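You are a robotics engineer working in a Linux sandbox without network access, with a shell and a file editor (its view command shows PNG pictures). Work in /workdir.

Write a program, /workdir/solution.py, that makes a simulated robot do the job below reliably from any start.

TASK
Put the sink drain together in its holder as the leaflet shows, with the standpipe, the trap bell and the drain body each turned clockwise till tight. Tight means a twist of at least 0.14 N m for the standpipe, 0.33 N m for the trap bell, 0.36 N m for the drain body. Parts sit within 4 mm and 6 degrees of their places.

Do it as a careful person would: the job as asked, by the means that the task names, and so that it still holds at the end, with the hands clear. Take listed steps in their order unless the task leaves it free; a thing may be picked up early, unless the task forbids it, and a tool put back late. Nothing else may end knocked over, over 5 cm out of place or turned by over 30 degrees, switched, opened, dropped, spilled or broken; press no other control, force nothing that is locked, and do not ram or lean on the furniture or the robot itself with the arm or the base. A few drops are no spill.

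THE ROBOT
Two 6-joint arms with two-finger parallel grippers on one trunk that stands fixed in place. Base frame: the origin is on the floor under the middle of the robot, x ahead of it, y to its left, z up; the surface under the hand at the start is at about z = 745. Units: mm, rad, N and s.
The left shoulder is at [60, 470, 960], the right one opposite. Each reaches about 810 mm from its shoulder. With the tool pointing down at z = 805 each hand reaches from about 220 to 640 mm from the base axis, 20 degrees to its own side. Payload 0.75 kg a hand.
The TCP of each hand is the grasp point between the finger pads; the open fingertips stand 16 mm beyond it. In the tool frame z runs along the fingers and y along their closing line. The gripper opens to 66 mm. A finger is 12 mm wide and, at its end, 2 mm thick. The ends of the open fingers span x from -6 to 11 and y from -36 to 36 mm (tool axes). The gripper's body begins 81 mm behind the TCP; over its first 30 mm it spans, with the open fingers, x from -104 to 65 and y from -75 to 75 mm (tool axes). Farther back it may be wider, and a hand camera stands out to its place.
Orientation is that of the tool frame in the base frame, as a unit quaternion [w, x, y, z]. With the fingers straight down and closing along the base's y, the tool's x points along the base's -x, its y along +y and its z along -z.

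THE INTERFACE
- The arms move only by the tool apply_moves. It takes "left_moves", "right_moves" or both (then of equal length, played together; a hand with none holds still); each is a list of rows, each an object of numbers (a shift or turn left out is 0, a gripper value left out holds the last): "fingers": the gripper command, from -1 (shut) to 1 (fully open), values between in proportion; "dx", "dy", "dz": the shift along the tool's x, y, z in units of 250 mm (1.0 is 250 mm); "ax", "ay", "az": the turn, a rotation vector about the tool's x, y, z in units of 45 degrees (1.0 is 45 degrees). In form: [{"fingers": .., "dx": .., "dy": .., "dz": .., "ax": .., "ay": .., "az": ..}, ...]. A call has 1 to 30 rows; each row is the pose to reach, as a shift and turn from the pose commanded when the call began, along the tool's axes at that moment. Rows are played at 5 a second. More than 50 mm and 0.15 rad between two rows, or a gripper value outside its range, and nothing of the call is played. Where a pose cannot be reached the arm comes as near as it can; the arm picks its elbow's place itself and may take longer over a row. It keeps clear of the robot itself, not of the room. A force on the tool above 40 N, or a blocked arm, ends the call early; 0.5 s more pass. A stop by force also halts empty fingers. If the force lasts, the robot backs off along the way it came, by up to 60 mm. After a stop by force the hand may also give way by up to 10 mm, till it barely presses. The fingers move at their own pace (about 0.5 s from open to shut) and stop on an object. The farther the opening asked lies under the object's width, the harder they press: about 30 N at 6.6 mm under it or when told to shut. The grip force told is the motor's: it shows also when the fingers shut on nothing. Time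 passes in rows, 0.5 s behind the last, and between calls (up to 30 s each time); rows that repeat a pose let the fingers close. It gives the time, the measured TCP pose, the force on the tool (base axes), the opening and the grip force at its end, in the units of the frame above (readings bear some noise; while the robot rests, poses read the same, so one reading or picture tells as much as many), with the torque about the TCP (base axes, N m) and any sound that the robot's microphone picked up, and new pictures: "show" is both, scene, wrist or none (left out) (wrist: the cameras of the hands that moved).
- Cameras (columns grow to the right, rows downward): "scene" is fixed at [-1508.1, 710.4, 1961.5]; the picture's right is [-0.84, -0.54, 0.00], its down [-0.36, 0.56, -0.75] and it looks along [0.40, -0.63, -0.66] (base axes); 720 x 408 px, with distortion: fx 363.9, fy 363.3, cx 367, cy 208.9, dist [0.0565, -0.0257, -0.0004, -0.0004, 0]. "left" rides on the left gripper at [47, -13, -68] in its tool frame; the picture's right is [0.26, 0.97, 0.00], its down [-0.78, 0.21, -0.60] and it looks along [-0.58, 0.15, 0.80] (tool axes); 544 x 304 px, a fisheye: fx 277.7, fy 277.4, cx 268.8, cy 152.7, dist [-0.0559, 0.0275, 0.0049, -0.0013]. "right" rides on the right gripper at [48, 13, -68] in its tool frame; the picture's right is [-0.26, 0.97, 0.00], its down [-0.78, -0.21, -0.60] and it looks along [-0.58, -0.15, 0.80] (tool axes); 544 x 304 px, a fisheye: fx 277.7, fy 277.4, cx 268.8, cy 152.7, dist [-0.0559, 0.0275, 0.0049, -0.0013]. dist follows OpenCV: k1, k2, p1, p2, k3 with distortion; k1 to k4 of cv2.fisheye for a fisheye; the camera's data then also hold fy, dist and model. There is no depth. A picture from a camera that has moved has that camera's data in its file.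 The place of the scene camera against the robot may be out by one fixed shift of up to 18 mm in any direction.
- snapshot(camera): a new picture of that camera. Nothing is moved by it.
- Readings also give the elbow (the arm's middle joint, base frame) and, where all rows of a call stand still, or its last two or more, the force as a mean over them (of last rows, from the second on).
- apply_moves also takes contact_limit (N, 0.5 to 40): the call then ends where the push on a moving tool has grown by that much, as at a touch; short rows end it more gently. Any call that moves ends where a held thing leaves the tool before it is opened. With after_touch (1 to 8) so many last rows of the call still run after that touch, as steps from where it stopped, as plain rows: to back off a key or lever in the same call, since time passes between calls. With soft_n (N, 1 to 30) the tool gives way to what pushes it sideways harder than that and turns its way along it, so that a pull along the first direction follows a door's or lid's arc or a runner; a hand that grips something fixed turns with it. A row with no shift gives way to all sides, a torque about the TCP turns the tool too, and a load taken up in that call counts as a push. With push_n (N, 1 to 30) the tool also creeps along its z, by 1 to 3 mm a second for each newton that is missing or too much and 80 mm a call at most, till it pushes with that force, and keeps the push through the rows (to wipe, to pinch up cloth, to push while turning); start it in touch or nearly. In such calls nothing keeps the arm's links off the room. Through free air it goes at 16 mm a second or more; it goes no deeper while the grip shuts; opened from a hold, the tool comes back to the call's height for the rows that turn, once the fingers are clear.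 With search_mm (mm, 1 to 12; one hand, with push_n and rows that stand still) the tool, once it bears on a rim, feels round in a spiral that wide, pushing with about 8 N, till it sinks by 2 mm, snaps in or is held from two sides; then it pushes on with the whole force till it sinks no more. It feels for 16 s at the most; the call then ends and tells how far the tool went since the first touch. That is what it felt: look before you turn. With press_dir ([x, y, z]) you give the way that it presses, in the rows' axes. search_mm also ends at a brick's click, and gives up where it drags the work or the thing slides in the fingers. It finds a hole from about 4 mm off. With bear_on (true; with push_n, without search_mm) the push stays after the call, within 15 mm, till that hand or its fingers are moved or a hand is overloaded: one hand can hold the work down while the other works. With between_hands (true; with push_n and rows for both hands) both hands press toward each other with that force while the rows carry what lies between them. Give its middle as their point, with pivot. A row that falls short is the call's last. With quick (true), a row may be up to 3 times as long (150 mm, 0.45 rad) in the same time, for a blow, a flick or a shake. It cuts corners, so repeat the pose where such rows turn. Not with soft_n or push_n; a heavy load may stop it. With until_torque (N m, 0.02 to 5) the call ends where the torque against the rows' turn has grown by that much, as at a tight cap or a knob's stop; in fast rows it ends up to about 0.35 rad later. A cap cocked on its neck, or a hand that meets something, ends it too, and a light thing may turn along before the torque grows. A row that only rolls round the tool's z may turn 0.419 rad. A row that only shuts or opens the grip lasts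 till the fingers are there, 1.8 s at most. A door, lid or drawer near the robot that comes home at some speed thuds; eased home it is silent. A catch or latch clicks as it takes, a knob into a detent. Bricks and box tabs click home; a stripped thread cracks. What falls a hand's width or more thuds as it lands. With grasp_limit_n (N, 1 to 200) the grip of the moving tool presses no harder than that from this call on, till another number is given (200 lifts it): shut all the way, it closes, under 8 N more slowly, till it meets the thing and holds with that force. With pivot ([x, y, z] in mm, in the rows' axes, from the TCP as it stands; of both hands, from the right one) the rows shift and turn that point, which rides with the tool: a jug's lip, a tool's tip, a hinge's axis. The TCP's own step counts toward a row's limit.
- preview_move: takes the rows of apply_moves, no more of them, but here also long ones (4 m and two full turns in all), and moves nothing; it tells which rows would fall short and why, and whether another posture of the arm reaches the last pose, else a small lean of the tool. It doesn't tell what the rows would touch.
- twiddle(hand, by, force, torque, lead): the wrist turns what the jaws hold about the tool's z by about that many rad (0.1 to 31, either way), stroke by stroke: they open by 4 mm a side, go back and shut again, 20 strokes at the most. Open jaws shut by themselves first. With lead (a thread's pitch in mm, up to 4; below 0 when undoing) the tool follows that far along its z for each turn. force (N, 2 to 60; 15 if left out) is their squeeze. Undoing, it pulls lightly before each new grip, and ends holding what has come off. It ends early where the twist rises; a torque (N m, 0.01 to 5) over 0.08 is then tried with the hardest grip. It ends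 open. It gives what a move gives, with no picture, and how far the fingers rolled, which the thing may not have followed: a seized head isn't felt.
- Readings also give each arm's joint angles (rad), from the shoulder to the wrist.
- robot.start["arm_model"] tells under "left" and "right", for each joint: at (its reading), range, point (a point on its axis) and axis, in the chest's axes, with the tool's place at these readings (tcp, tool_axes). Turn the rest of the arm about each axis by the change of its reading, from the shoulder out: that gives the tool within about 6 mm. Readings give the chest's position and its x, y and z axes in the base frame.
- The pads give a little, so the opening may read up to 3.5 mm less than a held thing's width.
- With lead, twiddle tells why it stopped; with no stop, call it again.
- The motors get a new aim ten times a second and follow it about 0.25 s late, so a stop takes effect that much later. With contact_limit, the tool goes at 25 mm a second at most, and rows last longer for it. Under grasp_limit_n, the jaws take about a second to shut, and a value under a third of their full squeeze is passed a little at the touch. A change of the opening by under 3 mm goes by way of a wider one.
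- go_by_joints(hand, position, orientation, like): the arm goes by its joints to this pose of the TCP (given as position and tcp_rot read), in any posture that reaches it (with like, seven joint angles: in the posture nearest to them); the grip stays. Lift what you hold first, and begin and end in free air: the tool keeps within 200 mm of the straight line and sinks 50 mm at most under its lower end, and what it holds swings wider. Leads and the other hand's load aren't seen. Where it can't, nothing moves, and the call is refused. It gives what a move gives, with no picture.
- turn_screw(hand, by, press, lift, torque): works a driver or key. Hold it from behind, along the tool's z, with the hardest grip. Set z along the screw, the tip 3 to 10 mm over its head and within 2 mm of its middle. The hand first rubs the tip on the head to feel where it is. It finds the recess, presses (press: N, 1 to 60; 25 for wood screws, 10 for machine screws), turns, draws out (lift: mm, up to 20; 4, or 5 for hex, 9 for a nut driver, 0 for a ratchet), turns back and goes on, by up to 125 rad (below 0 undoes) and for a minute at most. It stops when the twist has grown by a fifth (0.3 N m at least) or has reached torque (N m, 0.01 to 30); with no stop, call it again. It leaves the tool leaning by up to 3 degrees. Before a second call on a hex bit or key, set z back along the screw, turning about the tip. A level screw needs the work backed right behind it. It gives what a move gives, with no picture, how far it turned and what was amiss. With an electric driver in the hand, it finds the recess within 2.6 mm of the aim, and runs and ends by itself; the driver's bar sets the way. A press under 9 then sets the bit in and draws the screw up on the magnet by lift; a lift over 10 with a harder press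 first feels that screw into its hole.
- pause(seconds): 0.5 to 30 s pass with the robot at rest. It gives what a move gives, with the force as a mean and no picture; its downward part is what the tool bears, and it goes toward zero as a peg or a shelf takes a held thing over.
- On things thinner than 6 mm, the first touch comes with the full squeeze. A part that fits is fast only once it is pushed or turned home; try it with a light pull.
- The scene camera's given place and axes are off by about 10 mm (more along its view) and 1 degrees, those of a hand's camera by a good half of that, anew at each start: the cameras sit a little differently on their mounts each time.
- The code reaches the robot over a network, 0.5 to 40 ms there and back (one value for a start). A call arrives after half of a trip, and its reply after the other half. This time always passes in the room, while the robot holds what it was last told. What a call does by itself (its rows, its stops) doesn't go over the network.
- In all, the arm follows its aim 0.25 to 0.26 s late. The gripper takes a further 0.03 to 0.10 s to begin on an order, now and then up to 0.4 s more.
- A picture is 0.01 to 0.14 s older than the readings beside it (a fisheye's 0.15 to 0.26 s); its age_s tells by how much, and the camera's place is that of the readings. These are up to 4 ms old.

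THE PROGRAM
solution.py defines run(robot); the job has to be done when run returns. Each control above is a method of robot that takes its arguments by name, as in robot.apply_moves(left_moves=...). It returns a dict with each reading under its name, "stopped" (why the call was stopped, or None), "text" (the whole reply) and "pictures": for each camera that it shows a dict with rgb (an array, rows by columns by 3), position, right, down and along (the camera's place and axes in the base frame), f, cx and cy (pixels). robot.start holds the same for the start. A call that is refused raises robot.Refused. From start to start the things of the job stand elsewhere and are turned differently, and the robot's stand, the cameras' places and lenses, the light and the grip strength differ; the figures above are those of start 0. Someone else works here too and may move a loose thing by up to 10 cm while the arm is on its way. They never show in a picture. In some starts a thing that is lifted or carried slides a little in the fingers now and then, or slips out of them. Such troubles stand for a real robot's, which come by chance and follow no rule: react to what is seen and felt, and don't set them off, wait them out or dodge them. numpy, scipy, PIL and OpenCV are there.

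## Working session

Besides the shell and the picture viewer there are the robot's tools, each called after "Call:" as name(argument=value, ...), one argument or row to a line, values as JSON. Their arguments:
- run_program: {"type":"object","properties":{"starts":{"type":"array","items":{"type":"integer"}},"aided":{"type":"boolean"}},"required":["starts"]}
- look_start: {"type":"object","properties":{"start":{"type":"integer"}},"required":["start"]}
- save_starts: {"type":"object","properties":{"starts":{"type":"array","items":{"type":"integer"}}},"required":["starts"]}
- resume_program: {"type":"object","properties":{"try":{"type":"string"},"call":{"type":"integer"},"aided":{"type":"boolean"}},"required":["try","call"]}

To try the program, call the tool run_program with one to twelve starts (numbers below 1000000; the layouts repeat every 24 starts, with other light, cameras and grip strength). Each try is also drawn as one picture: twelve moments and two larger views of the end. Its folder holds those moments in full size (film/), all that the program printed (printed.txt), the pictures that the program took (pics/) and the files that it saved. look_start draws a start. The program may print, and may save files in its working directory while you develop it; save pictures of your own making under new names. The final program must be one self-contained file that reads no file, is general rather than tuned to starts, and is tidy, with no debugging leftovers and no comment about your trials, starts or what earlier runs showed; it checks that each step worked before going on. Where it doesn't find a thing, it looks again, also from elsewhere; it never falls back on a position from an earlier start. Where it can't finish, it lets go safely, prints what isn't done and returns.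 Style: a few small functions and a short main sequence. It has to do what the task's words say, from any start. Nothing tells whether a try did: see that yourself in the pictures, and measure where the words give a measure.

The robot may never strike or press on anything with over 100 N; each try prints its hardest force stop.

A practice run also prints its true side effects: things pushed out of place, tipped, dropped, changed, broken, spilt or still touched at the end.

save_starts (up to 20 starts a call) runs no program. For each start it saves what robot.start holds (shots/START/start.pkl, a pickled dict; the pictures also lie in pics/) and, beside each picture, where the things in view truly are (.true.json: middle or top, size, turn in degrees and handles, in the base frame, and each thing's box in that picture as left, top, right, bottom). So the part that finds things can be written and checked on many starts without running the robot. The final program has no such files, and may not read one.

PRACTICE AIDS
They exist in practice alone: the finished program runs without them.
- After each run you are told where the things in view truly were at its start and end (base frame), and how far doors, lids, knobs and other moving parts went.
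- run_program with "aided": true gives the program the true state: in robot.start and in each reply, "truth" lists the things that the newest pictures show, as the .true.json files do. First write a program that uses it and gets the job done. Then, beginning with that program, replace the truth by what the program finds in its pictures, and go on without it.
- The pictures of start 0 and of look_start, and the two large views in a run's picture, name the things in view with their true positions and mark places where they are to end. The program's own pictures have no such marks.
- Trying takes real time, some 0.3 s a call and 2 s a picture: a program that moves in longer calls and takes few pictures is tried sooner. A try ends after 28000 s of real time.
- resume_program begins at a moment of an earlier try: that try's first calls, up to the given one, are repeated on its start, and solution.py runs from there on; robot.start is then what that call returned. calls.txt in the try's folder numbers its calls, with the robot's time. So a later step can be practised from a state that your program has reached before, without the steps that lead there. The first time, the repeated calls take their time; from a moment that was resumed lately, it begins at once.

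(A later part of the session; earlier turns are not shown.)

```bash
cd /workdir; cat src/b_vision.py
```

```text
# ---------------------------------------------------------------- shapes

def block(xs, ys, zs):
    return np.array(list(product(xs, ys, zs)), float)


def arc(r, z, count=40, gap=0.0):
    """Points and tangents of a level circle that leaves a gap about its x axis."""
    a = gap + (2 * np.pi - 2 * gap) * (np.arange(count) + .5) / count
    return np.c_[r * np.cos(a), r * np.sin(a), z + 0 * a, -np.sin(a), np.cos(a), 0 * a]


def line(a, b, count=8):
    a, b = np.array(a, float), np.array(b, float)
    return np.c_[a + np.outer((np.arange(count) + .5) / count, b - a), np.tile((b - a) / norm(b - a), (count, 1))]


def flanks(r, low, high, eye, count=7):
    """The two outlines of an upright cylinder."""
    toward, half = np.arctan2(eye[1], eye[0]), np.arccos(min(1, r / norm(eye[:2])))
    return np.vstack([line([r * np.cos(a), r * np.sin(a), low], [r * np.cos(a), r * np.sin(a), high], count)
                      for a in (toward - half, toward + half)])


def disc(r, low, high, eye, count=40):
    """The outline of a thin disc; of a hole in it, with low and high swapped."""
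    edge = arc(r, high, count)
    edge[edge[:, :2] @ eye[:2] > r * r, 2] = low
    return edge


def holder_edges(eye):
    corners = np.array([(78, 68), (-78, 68), (-78, -68), (78, -68)])
    sides = list(zip(corners, np.roll(corners, 1, 0)))
    return ([line([*a, 10.7], [*b, 10.7], 16) for a, b in sides]
            + [line([*a, 0], [*b, 0], 12) for a, b in sides if (a + b) @ (2 * eye[:2] - a - b) > 6000]
            + [line([47, y, 33.5], [59, y, 33.5], 3) for y in (-14.6, 14.6)]
            + [arc(62, 33.5, 48, .3), arc(48, 33.5, 40, .4), arc(62, 10.7, 32, .4), arc(48, 11, 24, .5),
               flanks(62, 11, 33, eye, 3)])


def spout_edges(eye):
    eye = np.roll(eye, -1) - [0, 15, 0]
    end = arc(13.3, 82, 16)
    facing = [end, arc(10.5, 82, 12)] if eye[2] > 82 else [end[end[:, :2] @ eye[:2] > 177]]
    return [np.vstack([flanks(13.3, 54, 82, eye, 6), *facing])[:, [2, 0, 1, 5, 3, 4]] + [0, 0, 15, 0, 0, 0]]


def cup_edges(eye):
    return [arc(45, 66), arc(42, 66), arc(54.2, 50), arc(10.9, 41, 12), arc(8.6, 41, 12), arc(45.8, 0, 30, .6),
            flanks(45.8, 2, 46, eye), *spout_edges(eye)]


def pipe_edges(eye):
    return [arc(16.3, 44, 24), arc(12.2, 44, 20), arc(16.2, 0, 24), flanks(16.2, 0, 44, eye)]


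def fin_edges(eye):
    return [line([-19, y, 58], [19, y, 58]) for y in (-3, 3)] + [line([x, -3, 58], [x, 3, 58], 2) for x in (-20, 20)]


def bell_edges(eye):
    return [arc(28.4, 43.3, 36), arc(28.4, 0, 36), flanks(28.4, 0, 43, eye), *fin_edges(eye)]


def rest_edges(eye):
    return [line([-60, y, 0], [60, y, 0], 14) for y in (-33, -23, 23, 33)]


def gasket_edges(eye):
    return [disc(54.3, 0, 5, eye, 48), disc(46.9, 5, 0, eye, 48)]


def body_edges(eye):
    return [arc(60, 95, 48), arc(48.4, 95), arc(54.9, 0), arc(54.9, 14.6, 30), flanks(46.2, 20, 80, eye, 10)]


def bar_edges(eye):
    return [line([-36, y, 36], [36, y, 36], 12) for y in (-1.5, 1.5)]


def basket_edges(eye):
    return [arc(46.1, 36, 44), arc(37.7, 36), *bar_edges(eye)]


def guard_edges(eye):
    return [disc(45.3, 0, 7.3, eye, 56), arc(9.3, 27, 12)]


CUP_MARKS = ([[rot_z(a) @ [r, 0, 48], rot_z(a) @ [r, y, 48]] for a in rad([45, 135, 225, 315]) for r in (31, 34) for y in (-8, 8)]
             + [[(x, 0, 28), dark] for x in (66, 72, 78) for dark in ((x, 0, 0), (82, 0, 14))])
FIN_MARKS = [[light, (x, y, 51)] for x in (-18, -14, 14, 18) for y in (-3, 3) for light in ((x, 0, 58), (x, 3 * y, 43.3))]
BAR_MARKS = [[(x, 0, 36), (x, y, 36)] for x in range(-33, 34, 6) for y in (-4, 4)]


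# ---------------------------------------------------------------- the things of the job

@dataclass
class Grip:
    """Where the fingers pinch a part."""
    radius: float  # from its axis
    height: float
    along: float  # the pinched spot's place on the fingers, beyond the TCP
    width: float  # what the opening then reads
    opening: float  # before and after
    lean: float = 45  # the most that the hand may lean, in degrees
    headings: tuple = range(0, 360, 10)  # of the hand against the part's x, in degrees
    ahead: float = 0  # of the part's axis, toward the heading


@dataclass(eq=False)
class Thing:
    name: str
    bulk: list  # rounded blocks that hold it, as (radius, top, half length, half width)
    tubes: list = ()  # its solid, as (inner radius, outer radius, bottom, top)
    edges: callable = None  # the edges that an eye in the thing's frame may see
    face: tuple = None  # a ring on top that stands out: colour weights, inner and outer radius, height
    grip: Grip = None
    base: 'Thing' = None  # what it goes into
    levels: tuple = None  # its height over the table: clear of all, just over the fit, set in, turned tight
    key: callable = None  # the edges that tell how it is turned
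    marks: list = ()  # pairs of a light and a dark spot that tell it too
    period: float = np.pi  # of that turn
    slack: float = np.pi  # by how much it may be turned otherwise than its goal
    pose: np.ndarray = None
    last: np.ndarray = None  # where it was when it got lost

    @property
    def hull(self):
        return np.vstack([arc(outer, z, 24)[:, :3] for _, outer, *ends in self.tubes for z in ends])

    def hides(self, points, eye, margin=-.5):
        """Which points it hides from the eye, all in its own frame."""
        ray, hidden = eye - points, np.zeros(len(points), bool)
        nearest = -(points[:, :2] * ray[:, :2]).sum(1) / (ray[:, :2] ** 2).sum(1)
        for inner, outer, low, high in self.tubes:
            ends = np.sort(np.clip(([[low + .3], [high - .3]] - points[:, 2]) / ray[:, 2], 0, 1), 0)
            r = [norm(points[:, :2] + t[:, None] * ray[:, :2], axis=1) for t in (*ends, np.clip(nearest, *ends))]
            hidden |= (ends[1] > ends[0]) & (r[2] < outer + margin) & (np.maximum(r[0], r[1]) > inner - margin)
        return hidden


PALE, DARK, RED, BLUE = (.33, .33, .33), (-.33, -.33, -.33), (1, -1, 0), (-1, 0, 1)
BETWEEN_RAILS = [h for h in range(0, 360, 10) if h % 180 not in (40, 50, 60, 70, 110, 120, 130, 140)]

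HOLDER = Thing('holder', [(62, 34, 0, 0), (0, 11, 78, 68)], [(48, 62, 10, 33.5)], holder_edges)
REST = Thing('gasket rest', [(0, 12, 62, 33)])
CUP = Thing('trap cup', [(54, 66, 0, 0), (82, 28, 0, 0)], [(42, 45.5, 0, 66), (42, 54.2, 46, 50), (0, 43, 0, 30)], cup_edges,
            (PALE, 42, 45, 66), Grip(43.5, 61, 9, 2.6, 22), HOLDER, (48, 39, 12, 12), spout_edges, CUP_MARKS, 2 * np.pi, 0)
PIPE = Thing('standpipe', [(17, 44, 0, 0)], [(0, 16.2, 0, 44)], pipe_edges,
             (PALE, 12.2, 16.3, 44), Grip(0, 35, 5, 31, 50, 40), CUP, (88, 58, 48, 42))
BELL = Thing('trap bell', [(29, 58, 0, 0)], [(0, 28.4, 0, 43.3), (0, 12, 43, 56)], bell_edges,
             (BLUE, 0, 28.4, 43.3), Grip(0, 36, 8, 57, 66), CUP, (96, 66, 54, 52), fin_edges, FIN_MARKS, slack=rad(20))
GASKET = Thing('gasket', [(55, 5, 0, 0)], [(47, 54.3, 0, 5)], gasket_edges,
               (RED, 47, 54.3, 5), Grip(50.6, 4, 12, 6.4, 20, 50, BETWEEN_RAILS), CUP, (120, 81, 62, 62), rest_edges)
BODY = Thing('drain body', [(60, 95, 0, 0)], [(48.4, 60, 92, 95), (44, 46.2, 0, 92), (0, 54.9, 0, 14.6)], body_edges,
             (PALE, 48.4, 60, 95), Grip(54, 93, 8, 12, 30), CUP, (120, 84, 69, 67))
BASKET = Thing('strainer basket', [(46, 36, 0, 0)], [(0, 38, 0, 34)], basket_edges,
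               (PALE, 37.7, 46.1, 36), Grip(0, 31, 9, 1.9, 20, 45, (0, 180), 10), BODY, (172, 134, 114, 114), bar_edges,
               BAR_MARKS, slack=0)
GUARD = Thing('splash guard', [(10, 27, 0, 0), (46, 8, 0, 0)], [(0, 9.3, 7, 27), (0, 45, 0, 7)], guard_edges,
              (DARK, 0, 45.3, 7.3), Grip(0, 20, 9, 18.4, 40), BODY, (174, 168, 150, 150))
FIN = Grip(0, 54, 9, 4.8, 30)
PARTS = [CUP, PIPE, BELL, GASKET, BODY, BASKET, GUARD]


def known(*but):
    """The things whose places are known, but for some."""
    return [thing for thing in (HOLDER, REST, *PARTS) if thing.pose is not None and thing not in but]


def clearance(points, things):
    """The least distance from the points to the things."""
    least = 200.0
    for thing in things:
        p = apply(inv(thing.pose), points.reshape(-1, 3))
        for radius, top, *half in thing.bulk:
            aside = norm(np.maximum(abs(p[:, :2]) - half, 0), axis=1) - radius
            least = min(least, np.maximum(aside, abs(p[:, 2] - top / 2) - top / 2).min())
    return least


# ---------------------------------------------------------------- seeing

FINGER = np.array([(x, y, z) for z, back, front, thick in ((16.5, -3, 9, 2.5), (-42, -12, 25, 22), (-56, -15, 33, 30))
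                   for x in (back, front) for y in (0, thick)])


def camera_pose(picture):
    axes = np.array([picture['right'], picture['down'], picture['along']]).T
    return pose(Rotation.from_matrix(axes).as_matrix(), picture['position'])


def sample(image, pixels):
    values = np.zeros(0)
    if len(pixels):
        values = cv2.remap(image, pixels.astype(np.float32).reshape(len(pixels), -1, 2), None, cv2.INTER_LINEAR)
    return values.reshape(pixels.shape[:-1] + image.shape[2:])


class View:
    """A hand camera's picture, with the posture that it was taken in."""

    def __init__(self, arm, picture):
        self.arm, self.q, self.lens = arm, arm.q, picture
        self.image = picture['rgb'].astype(np.float32)
        self.slopes = [cv2.Sobel(cv2.GaussianBlur(self.image, (0, 0), 1.5), -1, *order) / 8 for order in ((1, 0), (0, 1))]
        self.camera = arm.tool @ arm.camera @ arm.model.mount
        self.free = np.zeros(self.image.shape[:2], np.uint8)
        self.free[3:-3, 22:-22] = 1
        self.cover(arm.tool, arm.width)

    def cover(self, tool, width):
        """Marks where the fingers of a hand block the picture."""
        for side in (1, -1):
            corners = apply(tool, (FINGER + [0, width / 2, 0]) * [1, side, 1])
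            points = np.linspace(corners[:, None], corners[None], 6).reshape(-1, 3)
            hull = cv2.convexHull(self.project(points).astype(np.int32))
            cv2.fillConvexPoly(self.free, hull, 0)
            cv2.polylines(self.free, [hull], True, 0, 8 if self.arm.model is not self.arm.nominal else 36)

    def project(self, points):
        p, lens = apply(inv(self.camera), points), self.lens
        r = np.hypot(p[..., 0], p[..., 1]) + 1e-9
        angle = np.arctan2(r, p[..., 2])
        scale = angle * np.polyval([*lens['dist'][::-1], 1], angle ** 2) / r
        return p[..., :2] * scale[..., None] * [lens['f'], lens['fy']] + [lens['cx'], lens['cy']]

    def sees(self, pixels):
        return sample(self.free, pixels) > 0

    def shows(self, thing, T, points):
        """Which points of a thing at a pose are in sight."""
        hidden = thing.hides(points, (inv(T) @ self.camera)[:3, 3])
        for other in known(thing):
            back = inv(other.pose)
            hidden |= other.hides(apply(back @ T, points), (back @ self.camera)[:3, 3], 1.5)
        return ~hidden & self.sees(self.project(apply(T, points)))

    def contrast(self, thing, T):
        """How clearly the light one of each pair of marks in sight is the lighter (-1 to 1)."""
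        points = np.reshape(thing.marks, (-1, 3))
        pairs = points.reshape(-1, 2, 3)[self.shows(thing, T, points).reshape(-1, 2).all(1)]
        light, dark = np.log(sample(self.image, self.project(apply(T, pairs))).mean(-1) + 8).T
        return np.tanh((light - dark) / .2)

    def outline(self, thing, T, shape=None):
        """The thing's edge points that are in sight: in its frame, in the picture, and their normals there."""
        edges = np.vstack((shape or thing.edges)((inv(T) @ self.camera)[:3, 3]))
        edges = edges[self.shows(thing, T, edges[:, :3])]
        pixels = self.project(apply(T, edges[:, :3]))
        along = self.project(apply(T, edges[:, :3] + .1 * edges[:, 3:])) - pixels
        return edges[:, :3], pixels, along[:, ::-1] * [1, -1] / (norm(along, axis=1)[:, None] + 1e-9)

    def snap(self, pixels, normals, span):
        """The best edge within a span along each normal: its offset and how clear it is (0 to 1)."""
        s = np.arange(-span - 1, span + 1.1, .5)
        across = normals[:, None, None, ::-1] * [1, -1] * np.array([-1.5, 0, 1.5])[:, None]
        colours = sample(self.image, pixels[:, None, None] + s[:, None, None] * normals[:, None, None] + across).mean(2)
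        g = norm(colours[:, 2:] - colours[:, :-2], axis=2)
        peaks = (g[:, 1:-1] >= g[:, 2:]) & (g[:, 1:-1] > g[:, :-2])
        best = (peaks * np.sqrt(g[:, 1:-1]) * np.exp(-(s[2:-2] / span) ** 2)).argmax(1)
        a, b, c = (g[np.arange(len(g)), best + k] for k in range(3))
        offset = s[best + 2] + np.clip(.25 * (a - c) / np.minimum(a - 2 * b + c, -1e-6), -.5, .5)
        return offset, np.clip((b - 1.5) / 6, 0, 1) * peaks.any(1)

    def agreement(self, pixels, normals):
        """How well the picture's edges run along the given ones at each pixel (-1 to 1)."""
        gx, gy = (sample(slope, pixels) for slope in self.slopes)
        nx, ny = normals[..., :1], normals[..., 1:]
        on, off = norm(gx * nx + gy * ny, axis=-1), norm(gy * nx - gx * ny, axis=-1)
        return (on - 1.5 * off) / (on + 1.5 * off + 3.5) * self.sees(pixels)


@dataclass
class Fit:
    pose: np.ndarray
    information: np.ndarray  # of a small shift and turn in the thing's frame
    quality: float  # the share of its visible outline that lies on edges
    count: int

    @property
    def good(self):
        return self.count > 20 and self.quality > .55


def fit(thing, T, views, spread, spans=(6, 4, 3, 2, 2)):
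    """Pulls a thing's outline onto the pictures' edges, starting at a pose that is off by about the spread."""
    start, prior, small = T, np.diag(1 / np.square(spread)), np.array([.1, .1, .1, .001, .001, .001])
    for span in spans:
        rows = [np.zeros((0, 8))]
        for view in views:
            points, pixels, normals = view.outline(thing, T)
            J = [((view.project(apply(T @ from_vec(v), points)) - pixels) * normals).sum(1) for v in np.diag(small)]
            rows.append(np.c_[np.transpose(J) / small, *view.snap(pixels, normals, span)])
        rows = np.vstack(rows)
        J, offset, clear, step = rows[:, :6], rows[:, 6], rows[:, 7], np.zeros(6)
        for scale in (.7, .5, .35):
            weight = clear / (1 + ((offset - J @ step) / (scale * span)) ** 2) ** 2
            information = J.T * weight @ J
            step = np.linalg.solve(information + prior, J.T * weight @ offset - prior @ to_vec(inv(start) @ T))
        T = T @ from_vec(step)
    return Fit(T, information, (clear * (abs(offset - J @ step) < .9)).sum() / max(len(J), 1), len(J))


def best_turn(part, T, views, turns):
    """The pose turned about its axis so that the part's spout, fin or bar agrees best with the pictures."""
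    def score(turn):
        edges = np.concatenate([view.agreement(*view.outline(part, T @ spin(turn), part.key)[1:]) for view in views])
        marks = np.concatenate([view.contrast(part, T @ spin(turn)) for view in views])
        return edges.sum() / (len(edges) + 12) + marks.sum() / (len(marks) + 8)
    return T @ spin(max(turns, key=score)) if part.key else T


def face_spots(part, views, level, count=3):
    """The places over the table, best first, where the pictures show a ring like the part's face."""
    tint, inner, outer, height = part.face
    grid = HOLDER.pose[:3, 3] + np.moveaxis(np.mgrid[-300:330:2, -520:480:2, 0:1][..., 0], 0, -1) + [0, 0, level]
    k = np.mgrid[-66:67:2, -66:67:2]
    r = np.hypot(*k) + 1e-6
    ring = sum(sign * np.exp(-((r - R) / 1.5) ** 2) / R for sign, R in ((1, inner), (-1, outer)) if R)
    ring, total, seen = ring / abs(ring).sum(), 0, .6
    for view in views:
        pixels = view.project(grid + [0, 0, height])
        free = cv2.erode(view.sees(pixels).astype(np.float32), np.ones((3, 3)))
        slope = np.array(np.gradient(cv2.GaussianBlur(sample(np.log(view.image + 12) @ tint, pixels), (0, 0), .6)))
        slope *= free / (norm(slope, axis=0) + .06)
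        total += sum(cv2.filter2D(slope[i], -1, ring * k[i] / r) for i in (0, 1))
        seen += cv2.filter2D(free, -1, abs(ring))
    score, spots = (total / seen).ravel(), grid.reshape(-1, 3)
    for other in known(part, REST):
        score[norm(spots[:, :2] - other.pose[:2, 3], axis=1) < other.bulk[0][0]] = 0
    for _ in range(count):
        best = score.argmax()
        yield score[best], spots[best]
        score[norm(spots - spots[best], axis=1) < 25] = 0


def standing(part, views):
    """Fits of a part where it may stand upright."""
    levels = (0, REST.bulk[0][1]) if part is GASKET else (0,)
    spots = [spot for level in levels for spot in face_spots(part, views, level)]
    for score, spot in sorted(spots, key=lambda item: -item[0]):
        if score > .2:
            T = best_turn(part, shift(*spot), views, np.arange(0, part.period, rad(4)))
            yield fit(part, T, views, [4, 4, .02, .0001, .0001, .001])


def fallen(part, views):
    """Fits of a part where it may lie or lean, square by square round the place where it was lost."""
    squares = [*part.last[:2], TABLE] + block(range(-180, 181, 60), range(-180, 181, 60), [0])
    moves, centred = block(range(-30, 31, 4), range(-30, 31, 4), [0]), shift(z=-part.bulk[0][1] / 2)
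    for square in sorted(squares, key=lambda square: norm(square - part.last)):
        view = max(views, key=lambda v: v.sees(v.project(square + 2 * moves)).mean() - norm(v.camera[:3, 3] - square) / 1500)
        props = [thing.pose[2, 3] + thing.bulk[0][1] - TABLE for thing in known(part)
                 if norm(thing.pose[:2, 3] - square[:2]) < thing.bulk[-1][0] + part.bulk[0][0] + 60]
        tilts, tries = [(0, 1), (88, 24)] + [(15, 6), (30, 12), (60, 16)] * bool(props), []
        for R in (rot_z(2 * np.pi * k / count) @ rot_y(rad(tilt)) for tilt, count in tilts for k in range(count)):
            for height in np.arange(0, max(props, default=1), 25):
                middle = square + [0, 0, height - apply(pose(R) @ centred, part.hull)[:, 2].min()]
                T = pose(R, middle) @ centred
                _, pixels, normals = view.outline(part, T)
                if len(pixels) > 20:
                    steps = view.project(middle + moves) - view.project(middle)
                    scores = view.agreement(pixels + steps[:, None], normals).sum(1) / (len(pixels) + 30)
                    tries.append((scores.max(), shift(*moves[scores.argmax()]) @ T))
        for _, T in sorted(tries, key=lambda item: -item[0])[:5]:
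            for some in [view], views:
                T = fit(part, T, some, [10, 10, 15, .2, .2, .001], (8, 6, 4, 3)).pose
            found = fit(part, best_turn(part, T, views, np.arange(0, part.period, rad(6))), views, [4, 4, 4, .1, .1, .001], (4, 3, 2, 2))
            hull = apply(found.pose, part.hull)
            if (abs(hull[:, 2].min() - TABLE) < 5 and not rad(5) < tilt_of(found.pose) < rad(76)) or clearance(hull, known(part)) < 4:
                yield found


def likeness(part, found, views):
    """How much a fit looks like the part, by its outline and its colour."""
    tint, inner, outer, height = part.face
    on = apply(found.pose, arc((inner + outer) / 2, height - 1, 16)[:, :3] if inner else arc(2, part.bulk[0][1] - 4, 4)[:, :3])
    around, stands_out = on.mean(0) + arc(outer + 40, 0, 16)[:, :3], [0]
    for view in views:
        if view.sees(view.project(on)).mean() > .7:
            a, b = (np.median(np.log(sample(view.image, view.project(points)) + 12) @ tint) for points in (on, around))
            stands_out.append(np.tanh((a - b) / .25))
    return found.quality * found.count / (found.count + 40) + .2 * np.mean(stands_out)


def search(part, views, fits):
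    """The pose of the part by the best of the fits, or None if the pictures don't show it."""
    best, most = None, .55
    for found in filter(lambda found: found.good, fits):
        score = likeness(part, found, views)
        log('  search', part.name, score, found.quality, found.count, found.pose[:3, 3], np.degrees(tilt_of(found.pose)))
        if score > most:
            best, most = best_turn(part, found.pose, views, rad(np.arange(-20, 21))), score
        if most > .9:
            break
    return best
```

```bash
cd /workdir; kill -- -$(cat /tmp/bash_jobs.1000/205afa07a337/pid) 2>/dev/null; cat src/c_calib.py src/d_plan.py
```

```text
# ---------------------------------------------------------------- calibration

def viewpoint(arm, target, distance, swing=0.0, lean=0.0, roll=0.0, floor=TABLE + 120):
    """A tool pose that shows the target just ahead of the fingertips, as near to the asked one as the arm allows."""
    for share, farther in product((1, .6, .3, 0), range(0, 200, 10)):
        for extra in rad([*range(0, 55, 5), *range(-5, -35, -5)]):
            R = leaning(bearing(arm, target) + share * swing, lean + extra) @ rot_z(roll)
            T = pose(R, target - R @ ([48, 0, -68] + (distance + farther) * np.array([-.47, 0, .88])))
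            if arm.model.inverse(T, 595) is not None:
                if apply(T, hand_points(66))[:, 2].min() > floor:
                    return T
                break
    raise Failure(f'the {arm.side} hand cannot look at {target.round()}')


def parking(arm):
    return pose(leaning(0, 0), [320, arm.model.shoulder[1] * .9, 1030])


def spot_holder(view, guess, reach):
    """Searches round a guess for the wooden holder and fits its pose as this view sees it."""
    grid = np.mgrid[-reach:reach + 1:4, -reach:reach + 1:4, 0:1].reshape(3, -1).T
    ring = view.project(apply(guess, arc(55, 33.5, 16, .5)[:, :3]) + grid[:, None])
    r, g, b = np.moveaxis(sample(view.image, ring), -1, 0)
    wooden = ((r > 1.35 * b + 10) & (g > 1.15 * b) & (r > .98 * g)).mean(1)
    grid, fits = grid[wooden > max(.4, wooden.max() - .3)], []
    for height in (-15, 0, 15) if len(grid) else ():
        points, _, normals = view.outline(HOLDER, shift(*grid.mean(0)) @ guess)
        toward = view.camera[:3, 3] - guess[:3, 3] - grid
        moves = grid + toward * height / toward[:, 2:]
        score = view.agreement(view.project(apply(guess, points) + moves[:, None]), normals).sum(1)
        T = shift(*moves[score.argmax()]) @ guess
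        fits.append(fit(HOLDER, T, [view], [30, 30, 30, .1, .1, .1], spans=(10, 8, 6, 5, 4, 3, 3, 2, 2)))
    return max((f for f in fits if f.count > 90 and f.quality > .65), key=lambda f: f.quality, default=None)


class Calibration:
    """Finds the holder's place and both arms' errors from views of the holder."""
    SLACK = np.diag(np.square([.4, .4, .4, .002, .002, .002]))

    def __init__(self, arms):
        self.arms, self.sightings, self.state = arms, [], np.zeros(39)

    def unpack(self, state):
        errors = state[3:].reshape(2, 18) * Linkage.SPREAD
        models = {arm: Linkage(arm.side, e) for arm, e in zip(self.arms, errors)}
        return models, shift(490 + 100 * state[0], 100 * state[1], TABLE) @ spin(.2 * state[2] - np.pi / 2)

    def misses(self, state):
        models, holder = self.unpack(state)
        misses = [state]
        for view, seen, weight in self.sightings:
            camera = models[view.arm].forward(view.q) @ view.arm.camera @ models[view.arm].mount
            misses.append(weight @ to_vec(inv(camera @ seen) @ holder))
        return np.concatenate(misses)

    def count(self, arm):
        return sum(view.arm is arm for view, *_ in self.sightings)

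    def look(self, arm, distance, angles, aside=(0, 0)):
        """Looks for the holder from one viewpoint, and takes in what is seen."""
        guess = shift(*aside) @ self.unpack(self.state)[1]
        arm.swing(viewpoint(arm, guess[:3, 3] + [0, 0, 20], distance, *rad(angles)))
        view = arm.look()
        found = spot_holder(view, guess, 160 if HOLDER.pose is None else 70 if self.count(arm) < 2 else 20)
        log('holder', arm.side, found and (found.quality, found.count, deg(to_vec(inv(guess) @ found.pose))))
        if found:
            weight = np.linalg.cholesky(inv(2 * inv(found.information) + self.SLACK)).T
            self.sightings.append((view, inv(view.camera) @ found.pose, weight))
            self.state = least_squares(self.misses, self.state, loss='soft_l1', f_scale=2, max_nfev=12).x
            models, HOLDER.pose = self.unpack(self.state)
            for seer in filter(self.count, self.arms):
                seer.model = models[seer]
        return found


VIEWPOINTS = [(250, 0, 30, 0), (200, -60, 10, 0), (200, -35, 22, 60), (190, 0, 0, 110), (190, 0, 25, 80),
              (200, 60, 10, 0), (200, 35, 22, -60), (190, 0, 0, -110), (190, 0, 25, -80)]


def calibrate(arms):
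    """Each hand looks at the holder from many sides, keeping above all parts."""
    calibration = Calibration(arms)
    for arm in arms:
        arm.swing(parking(arm), width=66)
    for arm in arms:
        for aside in (0, 0), (-50, -80), (30, 80), (50, -80), (-50, 80):
            if calibration.look(arm, 300, (0, 5, 0), aside):
                break
        for distance, *angles in VIEWPOINTS:
            calibration.look(arm, distance, angles)
        arm.swing(parking(arm))
        if calibration.count(arm) < 5:
            raise Failure(f'the {arm.side} hand does not find the holder')
    log('calib', HOLDER.pose[:3, 3], np.degrees(yaw_of(HOLDER.pose)), np.std(calibration.misses(calibration.state)[39:]))


# ---------------------------------------------------------------- planning

GRIPPER = np.vstack([block((-28, 0, 32), np.linspace(-75, 75, 9), (-76, -108)),
                     block((45, 65), (-30, -10, 10, 30), (-58, -76, -95)),
                     block((-104, -75, -50), (-22, 0, 22), (-92, -130)),
                     block((-30, 30), (-30, 30), (-140, -180, -220))])


def hand_points(width):
    finger = np.vstack([*np.linspace(FINGER[:4], FINGER[4:8], 5), FINGER[8:]]) + [0, width / 2, 0]
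    return np.vstack([GRIPPER, finger, finger * [1, -1, 1]])


def bearing(arm, point):
    return np.arctan2(*(point - arm.model.shoulder)[1::-1])


def beside(T, part):
    """The things round a place, without the part and what stands on that very spot."""
    return [thing for thing in known(part) if norm(thing.pose[:2, 3] - T[:2, 3]) > 20]


def grasp(grip, heading, lean, side):
    """The tool's pose in a part's frame; side tells whether the rim is pinched on the left (1) or right (-1)."""
    R = leaning(heading, lean)
    return pose(R, rot_z(heading) @ [grip.ahead, side * grip.radius, grip.height] - R @ [3, 0, grip.along])


def room(arm, T, above, points, around):
    """How comfortable a tool pose and its approach are, by what is left of reach and clearance; or minus infinity."""
    if arm.model.inverse(above, 600) is None or arm.model.inverse(T, 600) is None:
        return -np.inf
    points = np.array([apply(T, points), apply(above, points)])
    gap = min(clearance(points, around), points[:, :len(GRIPPER), 2].min() - TABLE)
    spare = 600 - norm(above[:3, 3] - arm.model.hand * above[:3, 2] - arm.model.shoulder)
    askance = abs(wrap(yaw_of(T) + np.pi - bearing(arm, T[:3, 3])))
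    return -np.inf if gap < 3 else min(gap, 25) + .6 * min(spare, 20) - 4 * askance - 40 * (askance > 1.6)


def ratings(arm, part, T, grasps, rise, grip):
    """The comfort of each grasp on the part at a pose."""
    points, around = hand_points(grip.opening), beside(T, part)
    return np.array([room(arm, T @ G, T @ shift(z=rise) @ G, points, around) for G in grasps])


@dataclass
class Plan:
    """A way to take a part somewhere: the arm, the tool's pose in the part's frame, and where the part will end."""
    score: float
    arm: Arm
    grasp: np.ndarray
    goal: np.ndarray


def plan(arms, part, start, goal, rise):
    """The best way to take a part from one pose to another with a single grip, or None."""
    grip, plans = part.grip, []
    takes, puts = rad(grip.headings), rad(np.arange(0, 360, 10))
    turns = puts - takes[:, None]
    allowed = abs(wrap(turns * 2 * np.pi / part.period)) * part.period / (2 * np.pi) <= part.slack + .01
    leans = np.arange(15, grip.lean + 1, 5) if tilt_of(start) < .3 else np.arange(-55, 56, 10)
    for arm, lean, side in product(arms, rad(leans), (1, -1) if grip.radius else (0,)):
        grasps = [grasp(grip, heading, lean, side) for heading in takes]
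        scores = np.where(allowed, ratings(arm, part, start, grasps, 40, grip)[:, None] - 30 * abs(lean - .45), -np.inf)
        if np.isfinite(scores).any():
            scores += ratings(arm, part, goal, [grasp(grip, heading, lean, side) for heading in puts], rise, grip)
            i, k = np.unravel_index(scores.argmax(), scores.shape)
            plans.append(Plan(scores[i, k], arm, grasps[i], goal @ spin(turns[i, k])))
    return max((p for p in plans if np.isfinite(p.score)), key=lambda p: p.score, default=None)


def free_spots(part, near):
    """The places on the table round the holder that have room for the part, the nearest to a point first."""
    spots = [HOLDER.pose[:3, 3] + [x, y, 0] for x in range(-150, 61, 15) for y in range(-260, 261, 20)]
    spots = [spot for spot in spots if clearance(spot + [0, 0, 1], known(part)) > part.bulk[-1][0] + 16]
    return sorted(spots, key=lambda spot: norm(spot - near))


def relay(arms, part, goal, rise):
    """A plan to a free spot on the table, from which the part can be taken on to its goal."""
    options = []
    for spot, turn in product(free_spots(part, (HOLDER.pose + part.pose)[:3, 3] / 2 - [80, 0, 0]),
                              rad([0, 60, -60, 120, -120, 180]) if part.slack < 1 else (0,)):
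        between = pose(rot_z(yaw_of(goal) + turn), spot)
        first = plan(arms, part, part.pose, between, 40)
        second = first and plan(arms, part, first.goal, goal, rise)
        if second:
            options.append((min(first.score, second.score), first))
        if len(options) > 4:
            break
    if not options:
        raise Failure(f'no hand can take the {part.name} to its place')
    return max(options, key=lambda option: option[0])[1]


def sweep(arms, part, most):
    """The arm, first grasp and angle of the best clockwise stroke on a part."""
    grip, options = part.grip, []
    for arm, lean, side in product(arms, rad(np.arange(0, grip.lean + 1, 5)), (1, -1) if grip.radius else (0,)):
        headings = bearing(arm, part.pose[:3, 3]) - yaw_of(part.pose) + rad(np.arange(85, -86, -5))
        grasps = [grasp(grip, heading, lean, side) for heading in headings]
        scores = ratings(arm, part, part.pose, grasps, 28, grip)
        for count in range(9, most // 5 + 2):
            worst = np.lib.stride_tricks.sliding_window_view(scores, count).min(1)
            angle = rad(5 * (count - 1))
            options.append((worst.max() + 30 * angle - 40 * lean, arm, grasps[worst.argmax()], angle))
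    best = max(options, key=lambda option: option[0])
    if not np.isfinite(best[0]):
        raise Failure(f'no hand can turn the {part.name}')
    return best[1:]


# ---------------------------------------------------------------- moving about

def raised(arm, T, z):
    """The pose lifted to a height, and drawn toward the shoulder if that is needed to reach it."""
    T = shift(z=max(0, z - T[2, 3])) @ T
    wrist = T[:3, 3] - arm.model.hand * T[:3, 2] - arm.model.shoulder
    over = max(0, norm(wrist[:2]) - np.sqrt(601 ** 2 - wrist[2] ** 2))
    return shift(*(-over * wrist[:2] / norm(wrist[:2]))) @ T


def crossing(arm, T, width):
    """The two ends of the lowest way across to a pose that clears everything; an empty hand stays over all parts."""
    points, floor, options = hand_points(max(arm.width, width or 0)), TABLE + BODY.bulk[0][1], []
    if arm.load:
        hull = np.vstack([arc(radius, z, 16) for radius, top, *_ in arm.load.bulk for z in (-8, top)])
        points, floor = np.vstack([points, apply(arm.held, hull[:, :3])]), TABLE
    for z in np.arange(min(arm.aim[2, 3], T[2, 3], 930), 1080, 15):
        ends = raised(arm, arm.aim, z), raised(arm, T, z)
        a, b = (arm.model.inverse(end, 604.5) for end in ends)
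        if a is not None and b is not None:
            swept = np.array([apply(arm.model.forward(q), points) for q in np.linspace(a, b, 25)])
            options.append((min(clearance(swept, known()), swept[..., 2].min() - floor, 20), -z, ends))
            if options[-1][0] == 20:
                break
    if not options:
        raise Failure(f'the {arm.side} arm finds no way to {T[:3, 3].round()}')
    return max(options, key=lambda option: option[:2])[2]


def travel(arm, T, width=None):
    """Goes up, across and down to a pose."""
    for _ in range(2):
        start, end = crossing(arm, T, width)
        if norm(start - arm.aim) > 1:
            arm.line(start, 15)
        if arm.drifted:
            arm.reset()
        if arm.swing(end, width=width) and (norm(end - T) < 1 or arm.line(T, 15)):
            return
    raise Failure(f'the {arm.side} arm was stopped on its way to {T[:3, 3].round()}')


def park(*arms):
    for arm in arms:
        if norm(arm.tool[:3, 3] - parking(arm)[:3, 3]) > 30:
            travel(arm, parking(arm), 66)


def watch(arm, busy, target):
    """Brings the free hand to where it sees the target past the busy hand."""
    other, options = apply(busy.tool, hand_points(busy.width)), []
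    for distance, swing in product(range(230, 360, 40), (0, -25, 25, -50, 50)):
        T = viewpoint(arm, target, distance, rad(swing), rad(30), floor=max(TABLE + 120, target[2] + 30))
        eye = (T @ arm.camera)[:3, 3]
        apart = cdist(apply(T, hand_points(66)), other).min()
        sight = cdist(np.linspace(target, eye, 20), other[:len(GRIPPER)]).min()
        options.append((5 * min(apart, 75) + 3 * min(sight, 55) - .3 * norm(eye - target) - .1 * abs(swing), T))
    travel(arm, max(options, key=lambda option: option[0])[1], 66)
```

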